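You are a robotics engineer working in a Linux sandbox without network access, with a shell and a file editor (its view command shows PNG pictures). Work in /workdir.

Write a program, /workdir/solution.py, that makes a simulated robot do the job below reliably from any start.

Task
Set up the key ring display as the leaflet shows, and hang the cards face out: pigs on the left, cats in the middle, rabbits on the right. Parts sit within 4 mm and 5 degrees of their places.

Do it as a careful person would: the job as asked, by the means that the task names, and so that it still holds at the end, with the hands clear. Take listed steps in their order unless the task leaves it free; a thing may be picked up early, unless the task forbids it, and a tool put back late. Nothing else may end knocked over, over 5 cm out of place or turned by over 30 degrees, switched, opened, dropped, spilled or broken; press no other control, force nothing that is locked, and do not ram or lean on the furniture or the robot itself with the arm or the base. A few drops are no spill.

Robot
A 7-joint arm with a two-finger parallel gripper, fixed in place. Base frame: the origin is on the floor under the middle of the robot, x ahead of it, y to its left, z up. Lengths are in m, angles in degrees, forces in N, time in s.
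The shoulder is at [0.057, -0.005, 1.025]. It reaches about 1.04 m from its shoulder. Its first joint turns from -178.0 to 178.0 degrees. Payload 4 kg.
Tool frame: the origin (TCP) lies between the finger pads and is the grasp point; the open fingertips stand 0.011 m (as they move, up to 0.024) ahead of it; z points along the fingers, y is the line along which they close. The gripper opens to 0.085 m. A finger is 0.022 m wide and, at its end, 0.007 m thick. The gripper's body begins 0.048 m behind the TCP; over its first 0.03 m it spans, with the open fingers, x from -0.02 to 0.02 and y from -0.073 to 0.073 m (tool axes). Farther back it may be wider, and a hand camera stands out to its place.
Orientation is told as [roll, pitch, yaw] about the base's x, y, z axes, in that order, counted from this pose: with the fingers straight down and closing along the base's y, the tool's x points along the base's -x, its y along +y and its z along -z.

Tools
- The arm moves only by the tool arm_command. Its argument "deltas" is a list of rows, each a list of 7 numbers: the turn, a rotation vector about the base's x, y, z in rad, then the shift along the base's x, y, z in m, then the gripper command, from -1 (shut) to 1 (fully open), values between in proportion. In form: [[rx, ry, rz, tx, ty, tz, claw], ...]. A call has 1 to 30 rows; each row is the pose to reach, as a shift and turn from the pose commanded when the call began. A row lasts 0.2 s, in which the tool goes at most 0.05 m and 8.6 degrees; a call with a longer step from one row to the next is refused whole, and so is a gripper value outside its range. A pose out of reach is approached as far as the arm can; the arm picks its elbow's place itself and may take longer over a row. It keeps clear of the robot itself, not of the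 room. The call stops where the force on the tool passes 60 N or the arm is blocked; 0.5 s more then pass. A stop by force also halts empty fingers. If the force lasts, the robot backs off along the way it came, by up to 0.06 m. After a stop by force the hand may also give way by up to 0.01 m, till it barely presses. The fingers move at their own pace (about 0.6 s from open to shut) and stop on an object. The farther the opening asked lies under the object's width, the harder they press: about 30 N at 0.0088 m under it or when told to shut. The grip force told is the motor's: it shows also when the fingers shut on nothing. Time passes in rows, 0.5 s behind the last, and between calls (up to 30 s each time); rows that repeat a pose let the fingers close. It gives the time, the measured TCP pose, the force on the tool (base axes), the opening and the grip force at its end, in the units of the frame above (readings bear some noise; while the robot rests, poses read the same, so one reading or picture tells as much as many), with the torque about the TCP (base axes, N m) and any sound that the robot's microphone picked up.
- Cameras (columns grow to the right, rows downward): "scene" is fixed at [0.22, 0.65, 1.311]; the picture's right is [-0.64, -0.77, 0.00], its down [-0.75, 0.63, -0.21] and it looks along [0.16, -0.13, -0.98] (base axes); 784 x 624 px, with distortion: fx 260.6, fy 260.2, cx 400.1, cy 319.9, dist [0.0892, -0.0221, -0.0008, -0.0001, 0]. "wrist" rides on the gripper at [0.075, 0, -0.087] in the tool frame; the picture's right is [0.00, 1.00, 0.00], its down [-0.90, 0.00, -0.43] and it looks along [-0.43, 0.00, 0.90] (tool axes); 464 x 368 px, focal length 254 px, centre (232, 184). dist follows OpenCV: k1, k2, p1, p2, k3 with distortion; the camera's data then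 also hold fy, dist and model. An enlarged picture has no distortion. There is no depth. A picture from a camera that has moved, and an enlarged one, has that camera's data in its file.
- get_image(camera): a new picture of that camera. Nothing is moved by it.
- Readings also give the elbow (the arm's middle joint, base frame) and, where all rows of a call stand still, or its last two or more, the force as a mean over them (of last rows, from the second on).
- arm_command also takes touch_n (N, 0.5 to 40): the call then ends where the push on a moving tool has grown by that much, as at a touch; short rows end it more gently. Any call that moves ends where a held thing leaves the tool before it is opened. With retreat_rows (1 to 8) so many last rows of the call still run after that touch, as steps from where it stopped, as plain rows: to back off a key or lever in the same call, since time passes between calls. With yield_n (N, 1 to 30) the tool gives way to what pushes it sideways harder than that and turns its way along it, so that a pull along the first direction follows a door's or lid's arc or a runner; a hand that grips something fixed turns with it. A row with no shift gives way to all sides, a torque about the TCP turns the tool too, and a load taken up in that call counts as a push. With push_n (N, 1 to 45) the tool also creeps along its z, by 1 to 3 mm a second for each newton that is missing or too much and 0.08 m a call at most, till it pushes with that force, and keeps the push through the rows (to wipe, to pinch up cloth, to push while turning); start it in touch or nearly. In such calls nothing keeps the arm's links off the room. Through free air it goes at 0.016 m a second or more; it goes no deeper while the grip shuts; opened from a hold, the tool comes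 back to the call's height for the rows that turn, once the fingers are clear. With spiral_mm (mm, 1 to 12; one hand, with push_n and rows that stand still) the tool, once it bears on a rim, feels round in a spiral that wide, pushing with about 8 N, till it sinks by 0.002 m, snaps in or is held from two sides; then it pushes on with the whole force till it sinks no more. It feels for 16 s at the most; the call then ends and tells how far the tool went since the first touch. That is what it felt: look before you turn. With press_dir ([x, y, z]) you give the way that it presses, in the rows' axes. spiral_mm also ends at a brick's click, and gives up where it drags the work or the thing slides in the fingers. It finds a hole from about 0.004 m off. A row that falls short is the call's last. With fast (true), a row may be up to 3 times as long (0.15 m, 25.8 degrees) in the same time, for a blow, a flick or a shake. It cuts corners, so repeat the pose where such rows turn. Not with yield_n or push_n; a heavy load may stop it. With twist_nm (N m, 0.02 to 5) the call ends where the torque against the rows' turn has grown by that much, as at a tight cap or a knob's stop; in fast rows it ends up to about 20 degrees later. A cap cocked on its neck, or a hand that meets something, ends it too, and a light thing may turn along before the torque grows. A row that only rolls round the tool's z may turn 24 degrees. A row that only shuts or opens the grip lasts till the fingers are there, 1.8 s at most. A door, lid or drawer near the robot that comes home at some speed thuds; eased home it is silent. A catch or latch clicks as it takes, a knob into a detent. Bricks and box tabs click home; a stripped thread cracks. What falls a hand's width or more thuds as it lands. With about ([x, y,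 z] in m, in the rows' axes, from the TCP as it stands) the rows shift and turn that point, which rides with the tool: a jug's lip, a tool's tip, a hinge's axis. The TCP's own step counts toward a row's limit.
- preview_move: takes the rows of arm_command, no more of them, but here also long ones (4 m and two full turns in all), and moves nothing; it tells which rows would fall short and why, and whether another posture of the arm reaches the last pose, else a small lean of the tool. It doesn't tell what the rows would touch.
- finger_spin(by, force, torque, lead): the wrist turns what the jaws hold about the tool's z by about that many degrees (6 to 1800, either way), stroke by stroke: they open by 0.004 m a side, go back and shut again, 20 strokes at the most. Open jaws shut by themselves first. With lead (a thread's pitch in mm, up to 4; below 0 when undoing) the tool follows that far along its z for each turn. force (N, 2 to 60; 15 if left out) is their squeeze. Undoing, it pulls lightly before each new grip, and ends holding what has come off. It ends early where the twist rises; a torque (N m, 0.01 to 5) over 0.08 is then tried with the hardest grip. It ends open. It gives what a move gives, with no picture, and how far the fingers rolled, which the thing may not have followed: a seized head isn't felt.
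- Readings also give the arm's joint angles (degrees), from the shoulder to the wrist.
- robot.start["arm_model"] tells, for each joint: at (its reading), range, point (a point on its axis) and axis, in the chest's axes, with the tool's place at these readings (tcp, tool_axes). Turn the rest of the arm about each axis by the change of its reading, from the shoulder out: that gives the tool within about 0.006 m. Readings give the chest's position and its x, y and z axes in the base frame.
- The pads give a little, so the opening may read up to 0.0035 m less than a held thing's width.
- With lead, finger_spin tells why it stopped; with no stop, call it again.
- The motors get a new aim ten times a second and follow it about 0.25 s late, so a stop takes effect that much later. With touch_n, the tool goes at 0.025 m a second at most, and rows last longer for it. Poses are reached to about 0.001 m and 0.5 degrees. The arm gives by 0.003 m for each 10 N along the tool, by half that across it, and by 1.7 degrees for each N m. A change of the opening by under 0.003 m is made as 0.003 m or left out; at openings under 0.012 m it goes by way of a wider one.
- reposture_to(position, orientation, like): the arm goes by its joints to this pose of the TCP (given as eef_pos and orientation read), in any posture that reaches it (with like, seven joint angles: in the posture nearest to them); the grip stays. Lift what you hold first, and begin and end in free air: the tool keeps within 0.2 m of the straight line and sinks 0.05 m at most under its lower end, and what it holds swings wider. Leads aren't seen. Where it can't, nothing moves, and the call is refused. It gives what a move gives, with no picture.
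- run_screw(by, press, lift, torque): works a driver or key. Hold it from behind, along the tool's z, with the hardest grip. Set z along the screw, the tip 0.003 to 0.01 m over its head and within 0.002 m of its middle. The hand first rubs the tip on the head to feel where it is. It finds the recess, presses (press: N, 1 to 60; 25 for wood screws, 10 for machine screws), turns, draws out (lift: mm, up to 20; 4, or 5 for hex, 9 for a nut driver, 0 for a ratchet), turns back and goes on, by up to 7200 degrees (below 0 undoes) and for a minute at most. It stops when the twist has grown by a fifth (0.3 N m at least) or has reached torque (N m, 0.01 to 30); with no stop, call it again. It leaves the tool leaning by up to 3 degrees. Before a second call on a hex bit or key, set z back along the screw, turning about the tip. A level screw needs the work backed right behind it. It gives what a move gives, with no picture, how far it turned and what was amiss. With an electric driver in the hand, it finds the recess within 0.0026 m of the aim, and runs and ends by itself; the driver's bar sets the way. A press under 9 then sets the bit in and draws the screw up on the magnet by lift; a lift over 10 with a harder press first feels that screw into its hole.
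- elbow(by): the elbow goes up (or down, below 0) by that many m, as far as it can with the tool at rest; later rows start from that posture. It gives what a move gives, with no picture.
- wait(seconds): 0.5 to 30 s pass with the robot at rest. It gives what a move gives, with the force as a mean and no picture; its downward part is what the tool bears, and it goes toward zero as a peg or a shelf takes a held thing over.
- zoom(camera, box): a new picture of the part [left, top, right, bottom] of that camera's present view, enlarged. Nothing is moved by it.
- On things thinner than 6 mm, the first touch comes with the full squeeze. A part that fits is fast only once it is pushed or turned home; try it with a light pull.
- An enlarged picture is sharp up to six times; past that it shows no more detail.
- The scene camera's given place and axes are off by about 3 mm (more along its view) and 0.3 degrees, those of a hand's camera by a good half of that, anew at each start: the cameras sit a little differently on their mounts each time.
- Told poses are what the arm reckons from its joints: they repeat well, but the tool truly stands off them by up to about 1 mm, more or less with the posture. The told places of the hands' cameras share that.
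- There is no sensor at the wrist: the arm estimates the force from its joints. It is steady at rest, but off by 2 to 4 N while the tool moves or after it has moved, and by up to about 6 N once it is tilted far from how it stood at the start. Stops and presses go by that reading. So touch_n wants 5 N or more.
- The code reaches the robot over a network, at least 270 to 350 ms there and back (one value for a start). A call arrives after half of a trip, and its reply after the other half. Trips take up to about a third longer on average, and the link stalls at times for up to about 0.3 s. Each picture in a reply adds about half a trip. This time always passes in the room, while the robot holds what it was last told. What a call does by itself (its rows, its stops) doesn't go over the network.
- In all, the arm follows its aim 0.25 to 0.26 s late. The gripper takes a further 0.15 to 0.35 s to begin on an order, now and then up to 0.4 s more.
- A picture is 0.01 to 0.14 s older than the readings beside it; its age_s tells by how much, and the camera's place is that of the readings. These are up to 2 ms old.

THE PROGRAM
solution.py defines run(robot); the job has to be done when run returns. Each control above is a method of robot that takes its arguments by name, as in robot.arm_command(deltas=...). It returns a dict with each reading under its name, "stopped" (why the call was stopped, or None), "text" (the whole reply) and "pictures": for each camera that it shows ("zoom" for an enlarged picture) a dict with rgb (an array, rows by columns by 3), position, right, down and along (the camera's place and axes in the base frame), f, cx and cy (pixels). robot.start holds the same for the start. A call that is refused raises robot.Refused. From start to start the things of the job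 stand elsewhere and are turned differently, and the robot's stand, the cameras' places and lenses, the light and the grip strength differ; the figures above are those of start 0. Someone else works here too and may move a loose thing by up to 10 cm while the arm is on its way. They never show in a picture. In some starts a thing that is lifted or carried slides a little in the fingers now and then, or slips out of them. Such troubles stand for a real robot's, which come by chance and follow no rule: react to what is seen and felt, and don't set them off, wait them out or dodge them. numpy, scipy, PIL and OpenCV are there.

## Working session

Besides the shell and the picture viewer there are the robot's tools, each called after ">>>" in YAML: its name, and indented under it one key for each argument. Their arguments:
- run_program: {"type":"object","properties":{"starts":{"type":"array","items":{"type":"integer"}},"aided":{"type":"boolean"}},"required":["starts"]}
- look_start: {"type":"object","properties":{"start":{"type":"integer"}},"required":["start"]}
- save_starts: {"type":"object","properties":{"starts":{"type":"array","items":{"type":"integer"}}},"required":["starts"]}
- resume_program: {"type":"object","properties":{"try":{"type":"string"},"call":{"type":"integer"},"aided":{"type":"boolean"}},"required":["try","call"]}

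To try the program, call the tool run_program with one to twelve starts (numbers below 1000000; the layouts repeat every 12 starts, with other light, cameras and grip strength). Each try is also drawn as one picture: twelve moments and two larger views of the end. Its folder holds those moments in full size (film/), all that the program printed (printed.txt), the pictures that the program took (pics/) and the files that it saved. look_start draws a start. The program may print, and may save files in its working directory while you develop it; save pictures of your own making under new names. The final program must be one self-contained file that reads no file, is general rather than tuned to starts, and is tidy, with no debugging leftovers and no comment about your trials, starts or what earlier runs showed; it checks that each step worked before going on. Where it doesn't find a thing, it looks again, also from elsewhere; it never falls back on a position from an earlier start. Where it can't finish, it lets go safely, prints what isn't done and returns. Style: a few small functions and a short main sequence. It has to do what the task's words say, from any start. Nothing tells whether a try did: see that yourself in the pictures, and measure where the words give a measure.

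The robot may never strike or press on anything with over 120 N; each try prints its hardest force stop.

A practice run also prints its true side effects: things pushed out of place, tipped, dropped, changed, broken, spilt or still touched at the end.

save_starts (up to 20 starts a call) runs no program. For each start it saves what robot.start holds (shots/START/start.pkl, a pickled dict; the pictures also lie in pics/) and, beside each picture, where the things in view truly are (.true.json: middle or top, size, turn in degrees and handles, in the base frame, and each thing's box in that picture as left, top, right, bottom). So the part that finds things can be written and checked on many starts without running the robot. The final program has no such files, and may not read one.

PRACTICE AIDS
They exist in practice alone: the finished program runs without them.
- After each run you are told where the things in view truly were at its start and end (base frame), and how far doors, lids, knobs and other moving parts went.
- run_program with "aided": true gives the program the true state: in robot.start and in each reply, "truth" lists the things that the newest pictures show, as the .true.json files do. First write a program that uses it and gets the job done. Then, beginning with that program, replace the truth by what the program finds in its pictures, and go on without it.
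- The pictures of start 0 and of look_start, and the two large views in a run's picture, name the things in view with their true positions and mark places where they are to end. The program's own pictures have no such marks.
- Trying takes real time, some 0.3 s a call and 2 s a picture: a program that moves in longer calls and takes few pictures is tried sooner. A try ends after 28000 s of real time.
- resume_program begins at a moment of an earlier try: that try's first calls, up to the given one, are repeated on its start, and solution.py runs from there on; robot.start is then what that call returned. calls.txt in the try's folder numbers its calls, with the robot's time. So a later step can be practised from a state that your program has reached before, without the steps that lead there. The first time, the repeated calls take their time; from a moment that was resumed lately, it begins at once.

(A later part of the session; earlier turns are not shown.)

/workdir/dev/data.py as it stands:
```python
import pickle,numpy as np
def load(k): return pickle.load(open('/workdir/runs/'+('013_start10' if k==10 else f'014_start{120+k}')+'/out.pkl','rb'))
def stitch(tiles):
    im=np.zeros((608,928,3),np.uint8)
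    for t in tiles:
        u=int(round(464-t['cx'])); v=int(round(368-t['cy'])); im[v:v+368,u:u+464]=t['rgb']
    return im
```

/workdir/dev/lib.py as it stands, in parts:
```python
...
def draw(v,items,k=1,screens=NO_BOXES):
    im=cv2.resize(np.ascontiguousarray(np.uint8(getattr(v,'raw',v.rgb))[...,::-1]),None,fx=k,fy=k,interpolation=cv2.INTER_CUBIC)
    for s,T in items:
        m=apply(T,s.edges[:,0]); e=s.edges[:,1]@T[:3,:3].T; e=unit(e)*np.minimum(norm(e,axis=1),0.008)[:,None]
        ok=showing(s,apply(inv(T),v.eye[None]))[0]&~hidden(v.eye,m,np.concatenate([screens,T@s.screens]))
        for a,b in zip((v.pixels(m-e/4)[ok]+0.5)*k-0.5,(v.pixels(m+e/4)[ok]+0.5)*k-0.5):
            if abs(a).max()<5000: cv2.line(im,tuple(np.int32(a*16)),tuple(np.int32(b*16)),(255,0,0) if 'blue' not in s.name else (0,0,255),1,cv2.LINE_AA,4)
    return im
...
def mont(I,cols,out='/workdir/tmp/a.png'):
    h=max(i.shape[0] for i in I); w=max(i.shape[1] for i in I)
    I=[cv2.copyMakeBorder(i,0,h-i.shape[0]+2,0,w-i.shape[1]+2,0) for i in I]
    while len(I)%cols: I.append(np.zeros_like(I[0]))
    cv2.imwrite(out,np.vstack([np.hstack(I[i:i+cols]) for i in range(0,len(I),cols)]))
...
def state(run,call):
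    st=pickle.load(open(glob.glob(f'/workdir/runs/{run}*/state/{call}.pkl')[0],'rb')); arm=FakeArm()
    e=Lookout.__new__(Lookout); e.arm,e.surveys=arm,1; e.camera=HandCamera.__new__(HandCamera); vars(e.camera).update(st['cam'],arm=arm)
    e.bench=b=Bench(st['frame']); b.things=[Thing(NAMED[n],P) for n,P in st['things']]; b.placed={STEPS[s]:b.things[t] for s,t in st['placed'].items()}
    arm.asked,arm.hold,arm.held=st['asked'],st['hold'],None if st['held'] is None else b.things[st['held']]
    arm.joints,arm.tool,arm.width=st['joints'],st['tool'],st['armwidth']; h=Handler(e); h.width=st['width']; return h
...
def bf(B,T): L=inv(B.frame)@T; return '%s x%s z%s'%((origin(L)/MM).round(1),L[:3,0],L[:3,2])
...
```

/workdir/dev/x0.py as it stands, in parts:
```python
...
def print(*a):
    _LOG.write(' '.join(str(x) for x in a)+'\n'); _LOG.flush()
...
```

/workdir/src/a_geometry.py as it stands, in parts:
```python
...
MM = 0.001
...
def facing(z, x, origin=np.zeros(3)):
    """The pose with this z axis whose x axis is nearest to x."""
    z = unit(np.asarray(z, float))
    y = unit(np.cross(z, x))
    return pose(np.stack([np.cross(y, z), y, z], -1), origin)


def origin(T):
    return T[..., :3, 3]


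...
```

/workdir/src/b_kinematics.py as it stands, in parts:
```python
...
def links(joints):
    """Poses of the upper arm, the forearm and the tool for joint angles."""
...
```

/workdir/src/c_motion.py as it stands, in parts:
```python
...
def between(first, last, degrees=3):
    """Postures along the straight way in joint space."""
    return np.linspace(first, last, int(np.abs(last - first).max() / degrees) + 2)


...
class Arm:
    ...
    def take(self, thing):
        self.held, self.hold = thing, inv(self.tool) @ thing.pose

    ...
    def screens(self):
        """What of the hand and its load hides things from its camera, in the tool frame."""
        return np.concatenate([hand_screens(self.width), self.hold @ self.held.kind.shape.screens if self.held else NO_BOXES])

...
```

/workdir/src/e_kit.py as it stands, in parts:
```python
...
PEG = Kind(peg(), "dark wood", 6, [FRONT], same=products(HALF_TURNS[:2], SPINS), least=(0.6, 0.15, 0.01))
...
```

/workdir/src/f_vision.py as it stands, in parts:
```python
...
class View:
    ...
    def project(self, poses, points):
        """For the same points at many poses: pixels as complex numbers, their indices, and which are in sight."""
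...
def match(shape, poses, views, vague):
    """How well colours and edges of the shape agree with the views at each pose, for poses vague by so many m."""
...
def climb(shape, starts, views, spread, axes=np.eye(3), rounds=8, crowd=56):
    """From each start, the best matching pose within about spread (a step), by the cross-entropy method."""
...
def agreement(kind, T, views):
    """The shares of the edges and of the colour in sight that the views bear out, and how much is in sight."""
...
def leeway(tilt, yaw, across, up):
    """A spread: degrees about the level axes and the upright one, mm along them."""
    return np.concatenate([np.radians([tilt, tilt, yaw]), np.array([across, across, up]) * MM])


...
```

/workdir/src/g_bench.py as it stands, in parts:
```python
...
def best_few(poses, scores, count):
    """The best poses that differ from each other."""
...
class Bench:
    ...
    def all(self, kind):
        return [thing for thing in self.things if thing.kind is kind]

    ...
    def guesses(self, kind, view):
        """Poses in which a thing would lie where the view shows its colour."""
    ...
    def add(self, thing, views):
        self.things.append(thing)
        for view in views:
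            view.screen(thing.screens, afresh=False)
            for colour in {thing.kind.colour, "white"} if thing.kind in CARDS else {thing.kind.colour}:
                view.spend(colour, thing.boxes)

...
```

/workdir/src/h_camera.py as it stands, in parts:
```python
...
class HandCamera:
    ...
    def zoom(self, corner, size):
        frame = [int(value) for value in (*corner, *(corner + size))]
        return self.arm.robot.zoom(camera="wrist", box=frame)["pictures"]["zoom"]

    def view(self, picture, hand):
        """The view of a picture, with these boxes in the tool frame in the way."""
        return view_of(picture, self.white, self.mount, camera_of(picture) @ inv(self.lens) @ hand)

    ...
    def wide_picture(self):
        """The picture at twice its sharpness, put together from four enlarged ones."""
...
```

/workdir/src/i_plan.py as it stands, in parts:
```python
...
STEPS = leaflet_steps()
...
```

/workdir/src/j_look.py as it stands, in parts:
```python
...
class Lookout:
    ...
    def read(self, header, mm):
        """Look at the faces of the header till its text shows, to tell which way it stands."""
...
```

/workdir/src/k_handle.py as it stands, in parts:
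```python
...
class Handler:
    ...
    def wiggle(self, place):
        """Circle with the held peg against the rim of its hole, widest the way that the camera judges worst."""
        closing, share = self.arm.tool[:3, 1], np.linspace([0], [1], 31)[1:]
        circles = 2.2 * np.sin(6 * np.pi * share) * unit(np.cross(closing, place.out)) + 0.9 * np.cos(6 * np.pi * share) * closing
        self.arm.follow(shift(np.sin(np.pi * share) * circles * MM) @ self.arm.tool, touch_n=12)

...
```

```bash
cd /workdir; export OMP_NUM_THREADS=1 OPENBLAS_NUM_THREADS=1
cat > tmp/cw.py <<'EOF'
exec(open('/workdir/dev/lib.py').read())
import re,os
for run in sorted(glob.glob('/workdir/runs/%s*'%sys.argv[1])):
    if not glob.glob(run+'/state/*'): continue
    F=inv(pickle.load(open(sorted(glob.glob(run+'/state/*'))[0],'rb'))['frame']); Q={}
    for l in open(run+'/moves.txt'): Q[int(l.split()[0])]=(l.split()[1],np.array(l.split(' q [')[1].split(']')[0].split(),float))
    out=[];g=None
    for l in open(run+'/log.txt'):
        if 'grasp -> True' in l: g=int(l.split()[0])
        if ' insert ' in l and g:
            cs=[c for c in sorted(Q) if g<=c<=int(l.split()[0])]; P=[]
            for a,b in zip(cs,cs[1:]):
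                if Q[b][0]=='rep':
                    d=(Q[b][1]-Q[a][1]+180)%360-180; P.append(origin(F@links(between(Q[a][1],Q[a][1]+d))[2])/MM)
            if P: P=np.concatenate(P); out.append('%d/%d/%d'%(P[:,2].max(),P[:,1].min(),norm(np.diff(P,axis=0),axis=1).sum()))
            g=None
    print(os.path.basename(run),'zmax/bmin/len',*out)
EOF
python tmp/cw.py 054
```

```text
054_start13 zmax/bmin/len 1106/-111/2488 218/-135/330 98/-127/99 74/-130/1 79/-133/16 74/-133/14
054_start17 zmax/bmin/len 234/-138/455 445/-103/1236 289/-103/297 353/-17/422 372/94/502 339/-12/417 327/96/468 323/-135/418 324/-89/965 170/-124/457 166/-102/311 568/-159/1814 161/-121/771 155/-6/256 145/-35/245 217/-109/372 215/-63/358 220/-58/255
054_start18 zmax/bmin/len 141/-60/376 194/-142/1101 200/-106/324 359/-137/1036 285/-130/302 391/51/536 360/63/397 325/-26/385 364/-15/701 327/-60/372 171/-113/538 178/-130/299 145/-137/400 345/-52/1321 146/-39/228 359/-104/1342 221/-134/388 223/-111/470 218/-57/254 472/-149/1807 249/-179/735 202/-139/610 108/-204/499 416/-209/1708 177/-163/557
054_start19 zmax/bmin/len 102/-101/97 184/-134/351 397/-186/1252 297/-104/245 350/56/436 305/-131/687 358/-130/328 256/-177/827 263/-107/807 137/-201/648 132/-82/195
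054_start20 zmax/bmin/len 177/-146/429 309/-147/1336 286/-78/324 357/54/402 357/106/404 321/-32/479 315/-145/500 324/-124/366 190/-102/544 136/-118/370 143/-163/411 132/-181/835 157/-106/429 129/-123/451 455/-162/1283 232/-133/639 382/-133/1443 207/-214/815 205/-101/399 221/-75/295 216/-59/316 438/-111/1648 214/-134/703 153/-104/583 165/-177/496 620/-130/1836 272/-238/805 309/-213/1053
054_start22 zmax/bmin/len 127/-91/199 85/-119/150 188/-142/326 447/-131/1370 295/-134/351 353/28/412 360/31/402 321/12/416 333/-186/505 328/-7/289 143/-190/435 153/-179/401 138/-175/385 658/-80/1690 155/-90/490 455/-346/1618 223/-146/363 215/-93/373 223/-123/355
054_start33 zmax/bmin/len 216/-141/729 215/-99/626 275/-300/805 295/-99/220 213/-126/468 416/-125/503 353/41/347 323/-76/472 331/-154/557 334/-120/433 174/-347/932 279/-331/1085 176/-217/701 396/-123/1350 675/-164/1694 202/-121/459 216/-96/338 218/-123/468 262/-109/1433 216/-112/373 197/-131/571 197/-130/527
```

```bash
cd /workdir; export OMP_NUM_THREADS=1 OPENBLAS_NUM_THREADS=1; cat >> dev/lib.py <<'EOF'
def wides(run,h,first,last):
    """the wide views taken between these calls"""
    import os
    d=sorted(glob.glob(f'/workdir/runs/{run}*'))[0]; zs=[int(l.split()[0]) for l in open(d+'/calls.txt') if 'zoom' in l]
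    fs=sorted(glob.glob(d+'/pics/*zoom.json'),key=lambda f:int(os.path.basename(f).split('_')[0])); F=dict(zip(zs[-len(fs):],fs)); V=[]
    for c in F:
        if first<=c<=last and c-1 not in F and all(c+k in F for k in range(4)):
            P=[dict(json.load(open(F[c+k])),rgb=cv2.imread(F[c+k][:-5]+'.png')[...,::-1]) for k in range(4)]
            if len({p['f'] for p in P})==1:
                it=iter(P); h.camera.zoom=lambda *a: next(it); p=h.camera.wide_picture(); v=h.camera.view(p,h.arm.screens()); v.raw=np.uint8(p['rgb']); V.append(v)
    return V
EOF
cat > tmp/t.py <<'EOF'
exec(open('/workdir/dev/lib.py').read())
h=state('054_start22',734); b=h.bench; b.things=[t for t in b.things if not (t.kind is PEG and t not in b.placed.values())]
V=wides('054_start22',h,736,809); print(len(V))
known,b.things=b.things,[]
for t in known: b.add(t,V)
kind=PEG; poses=np.concatenate([b.guesses(kind,v) for v in V]); print(len(poses))
true=np.array([0.488,0.169,0.773]); print('near',np.sort(norm(origin(poses)-true,axis=1))[:5]/MM)
P=best_few(poses,match(kind.shape,poses,V,4*MM),10); P,s=climb(kind.shape,P,V,leeway(0.7,10,10,4))
for T,x in zip(P,s): print(bf(b,T),x.round(2),agreement(kind,T,V))
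I=[]
for v in V:
    im=draw(v,[(kind.shape,T) for T in P]); I.append(cv2.resize(im,None,fx=0.65,fy=0.65,interpolation=cv2.INTER_AREA))
mont(I[:4],2)
EOF
python tmp/t.py | sed 's/  */ /g'
```

```text
7
11200
near [1.74 2.82 3.25 3.63 4.86]
[ 57.3 -43.2 2.3] x[-0.01 1. -0. ] z[1. 0.01 0. ] 7.0 [0.36 0.99 1.66]
[ 55.5 -42.8 -2.7] x[-0.01 -1. -0.03] z[-1. 0.01 -0.01] 7.06 [0.4 1. 1.66]
[ 56.3 -42.8 -2.2] x[ 0.01 -1. 0. ] z[-1. -0.01 -0. ] 7.06 [0.39 1. 1.67]
[299.3 -91.7 23.2] x[ 0.12 -0.99 -0.01] z[-0.99 -0.12 -0.01] 6.37 [0.62 0.69 1.33]
[299.3 -91.3 23.6] x[-0.13 0.99 0. ] z[0.99 0.13 0.01] 6.61 [0.66 0.69 1.38]
[112.6 -42.4 4.6] x[-0.04 1. -0. ] z[ 1. 0.04 -0. ] 6.15 [0.34 0.95 1.81]
[116.1 -42.6 7.6] x[ 0.05 -1. 0. ] z[-1. -0.05 -0. ] 6.02 [0.32 0.95 1.85]
[-311.1 -6.3 6.3] x[ 0.01 -1. 0. ] z[-1. -0.01 -0.01] 5.46 [0.56 0.96 1.13]
[225.6 16.7 -0.5] x[ 0.01 -1. 0. ] z[-1. -0.01 0. ] 5.96 [0.5 0.82 1.59]
[-324. -5.8 3.3] x[-0.01 1. 0.01] z[ 1. 0.01 -0.01] 5.58 [0.6 0.97 1.07]
```

View /workdir/tmp/a.png

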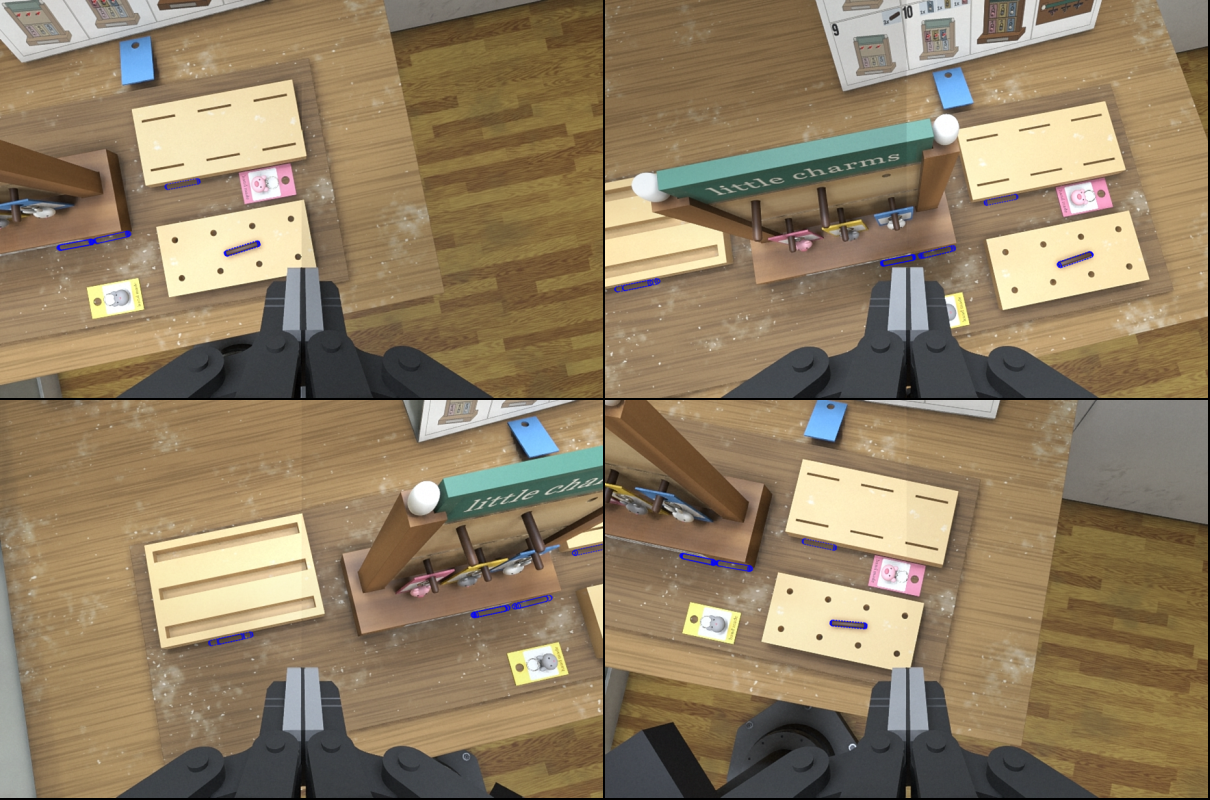

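```bash
cd /workdir; export OMP_NUM_THREADS=1 OPENBLAS_NUM_THREADS=1
cat > tmp/t.py <<'EOF'
exec(open('/workdir/dev/lib.py').read())
RIMS = np.array([[((0, y, 19 * s), (0, y, 32 * s)) for y in (-2, 0, 2)] for s in (-1, 1)] + [[((0, 2 * s, z), (0, 7 * s, z)) for z in (-17, 0, 17)] for s in (-1, 1)]) * MM
def rims(poses, views):
    total, count = np.zeros((2, len(poses), 4))
    for view in views:
        _, index, seen = view.project(poses @ facing(Z, origin(inv(poses) @ view.camera)), RIMS.reshape(-1, 3))
        light, seen = view.features[2].take(index).reshape(-1, 4, 3, 2), seen.reshape(-1, 4, 3, 2).all(3)
        total += (np.minimum(light[..., 1] - light[..., 0], 0.5) * seen).sum(2); count += seen.sum(2)
    return total / (count + 1)
for run,c,a,z in (('054_start22',734,736,809),('054_start33',None,0,0)):
    if c is None:
        L=open(f'/workdir/runs/{run}/log.txt').read(); import re; m=re.findall(r'(\d+) \S+ TROUBLE (.*)',L); print([x[0]+x[1][8:40] for x in m]); c=int(m[2][0]); a=c; z=c+70
    h=state(run,c); b=h.bench; b.things=[t for t in b.things if not (t.kind is PEG and t not in b.placed.values())]
    if run[-2:]=='33':
        for s in (8,11): b.things.remove(b.placed.pop(STEPS[s]))
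    V=wides(run,h,a,z); print(len(V))
    known,b.things=b.things,[]
    for t in known: b.add(t,V)
    kind=PEG; t0=time.time(); poses=np.concatenate([b.guesses(kind,v) for v in V])
    s=match(kind.shape,poses,V,4*MM)/len(V)+3*rims(poses,V).min(1)
    P=best_few(poses,s,12); P,s=climb(kind.shape,P,V,leeway(0.7,10,10,2)); print(time.time()-t0)
    for T,x,r in list(zip(P,s,rims(P,V)))[:8]: print(bf(b,T)[:22],x.round(1),agreement(kind,T,V),r)
I=[]
for v in V:
    im=draw(v,[(kind.shape,T) for T in P]); I.append(cv2.resize(im,None,fx=0.65,fy=0.65,interpolation=cv2.INTER_AREA))
mont([I[1],I[3]],2)
EOF
python tmp/t.py | sed 's/  */ /g'
```

```text
7Traceback (most recent call last):
  File "/workdir/tmp/t.py", line 20, in <module>
    s=match(kind.shape,poses,V,4*MM)/len(V)+3*rims(poses,V).min(1)
                                              ~~~~^^^^^^^^^
  File "/workdir/tmp/t.py", line 6, in rims
    _, index, seen = view.project(poses @ facing(Z, origin(inv(poses) @ view.camera)), RIMS.reshape(-1, 3))
                                          ~~~~~~^^^^^^^^^^^^^^^^^^^^^^^^^^^^^^^^^^^^^
  File "/workdir/src/a_geometry.py", line 64, in facing
    return pose(np.stack([np.cross(y, z), y, z], -1), origin)
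                ~~~~~~~~^^^^^^^^^^^^^^^^^^^^^^^^^^^^
    raise ValueError('all input arrays must have the same shape')
ValueError: all input arrays must have the same shape
```

View /workdir/tmp/a.png

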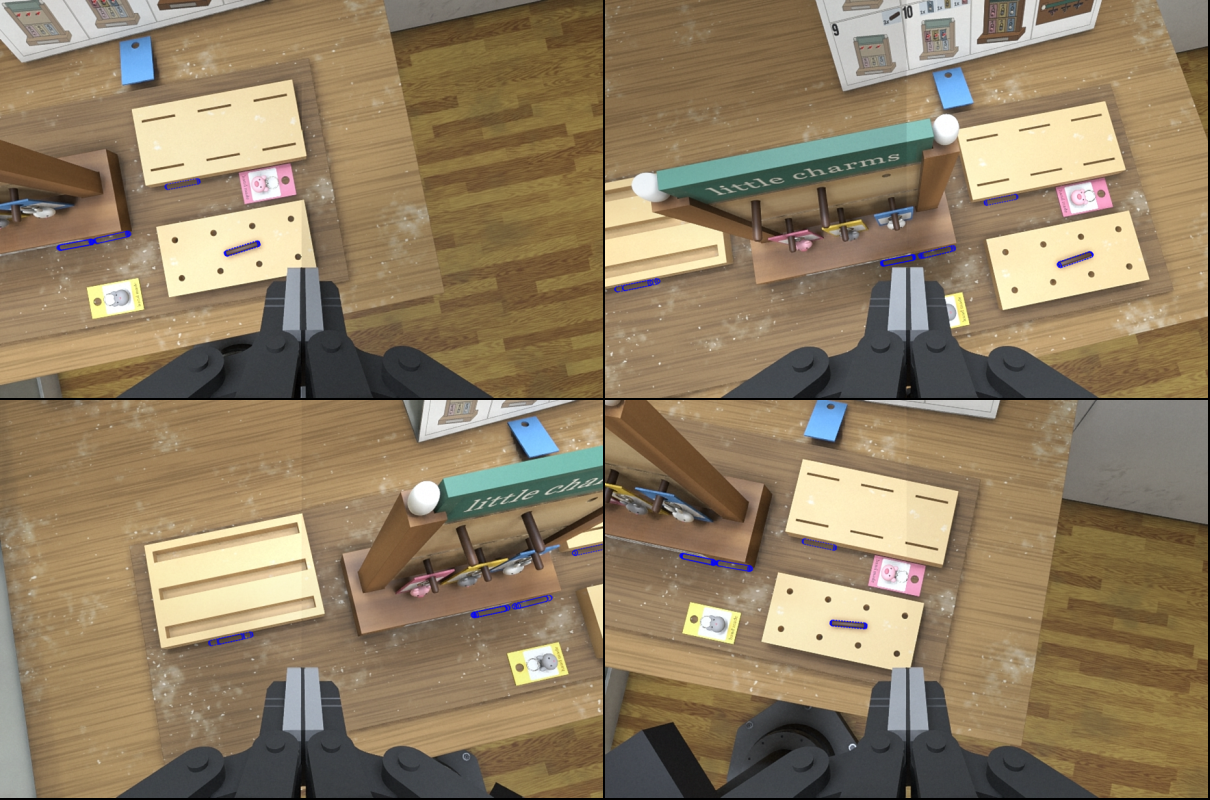

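```bash
cd /workdir; export OMP_NUM_THREADS=1 OPENBLAS_NUM_THREADS=1; sed -i 's/facing(Z, origin(inv(poses) @ view.camera))/turn(Z, heading(origin(inv(poses) @ view.camera)))/' tmp/t.py; python tmp/t.py | sed 's/  */ /g'
```

```text
7
6.293560028076172
[299.4 -91.3 23.6] x[ 6.7 [0.66 0.69 1.38] [0.47 0.47 0.47 0.47]
[298.6 -91.7 24.5] x[ 6.4 [0.61 0.67 1.32] [0.47 0.47 0.47 0.47]
[ 55.5 -42.9 -0.2] x[ 7.0 [0.38 0.99 1.66] [0.1 0.02 0. 0.06]
[363.5 -31.6 2. ] x[ 4.2 [0.45 0.83 1.11] [0.27 0.09 0. 0.46]
[ 60.9 -43.5 3.3] x[ 6.8 [0.36 0.99 1.66] [0.04 0.1 0.07 0. ]
[194.1 173.7 -8. ] x[ 5.9 [0.39 0.85 1.27] [ 0.42 0.44 0.41 -0.15]
[-312.2 -6.2 5.8] 5.6 [0.59 0.97 1.14] [-0.02 0.01 0.23 0. ]
[ 56.2 -42.8 -2.5] x[ 7.0 [0.39 1. 1.66] [0.02 0.1 0.07 0. ]
["44'the plinth is hidden') ['carry_", "772'the arm fell short of a pose') ", "1021'a peg is not in its hole') ['fi", "1152'a peg is not to be seen') ['car", "1256'a peg is not to be seen') ['car", "1365'a peg is not to be seen') ['car"]
4
2.0947911739349365
[-114.4 -29.3 12. ] 3.0 [0.32 0.93 0.89] [-0. 0.22 0.13 0.09]
[-215.7 -6. -1. ] 2.9 [0.51 0.89 0.85] [0.02 0.02 0.25 0.14]
[-271. -6.1 -1.4] 2.6 [0.47 0.77 0.83] [-0.02 -0. 0.17 0.14]
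[287.5 251.7 -5.5] x[ 2.3 [0.3 0.74 0.85] [0.03 0.02 0.15 0.43]
[-260. -6. -1.8] 2.7 [0.5 0.83 0.83] [ 0.02 -0.02 0.2 0.14]
[115.8 -30.4 4.6] x[ 2.8 [0.47 0.97 0.83] [ 0.18 -0.03 0.03 0. ]
[-114.6 -29.1 17.7] 3.0 [0.36 0.91 0.88] [ 0.18 -0.17 0. 0.16]
[292.8 256.3 -11.1] x[ 2.4 [0.33 0.66 0.88] [0.01 0.03 0.45 0.15]
```

```bash
cd /workdir && wc src/*
```

```text
   166    799   6013 src/a_geometry.py
    92    757   5066 src/b_kinematics.py
   183   1043   9152 src/c_motion.py
   107    693   5606 src/d_shapes.py
   133    747   6003 src/e_kit.py
   292   2189  17071 src/f_vision.py
   141    760   6517 src/g_bench.py
   113    779   6209 src/h_camera.py
   276   2124  15344 src/i_plan.py
   288   1739  15854 src/j_look.py
   265   1557  13998 src/k_handle.py
   110    630   5309 src/l_job.py
  2166  13817 112142 total
```

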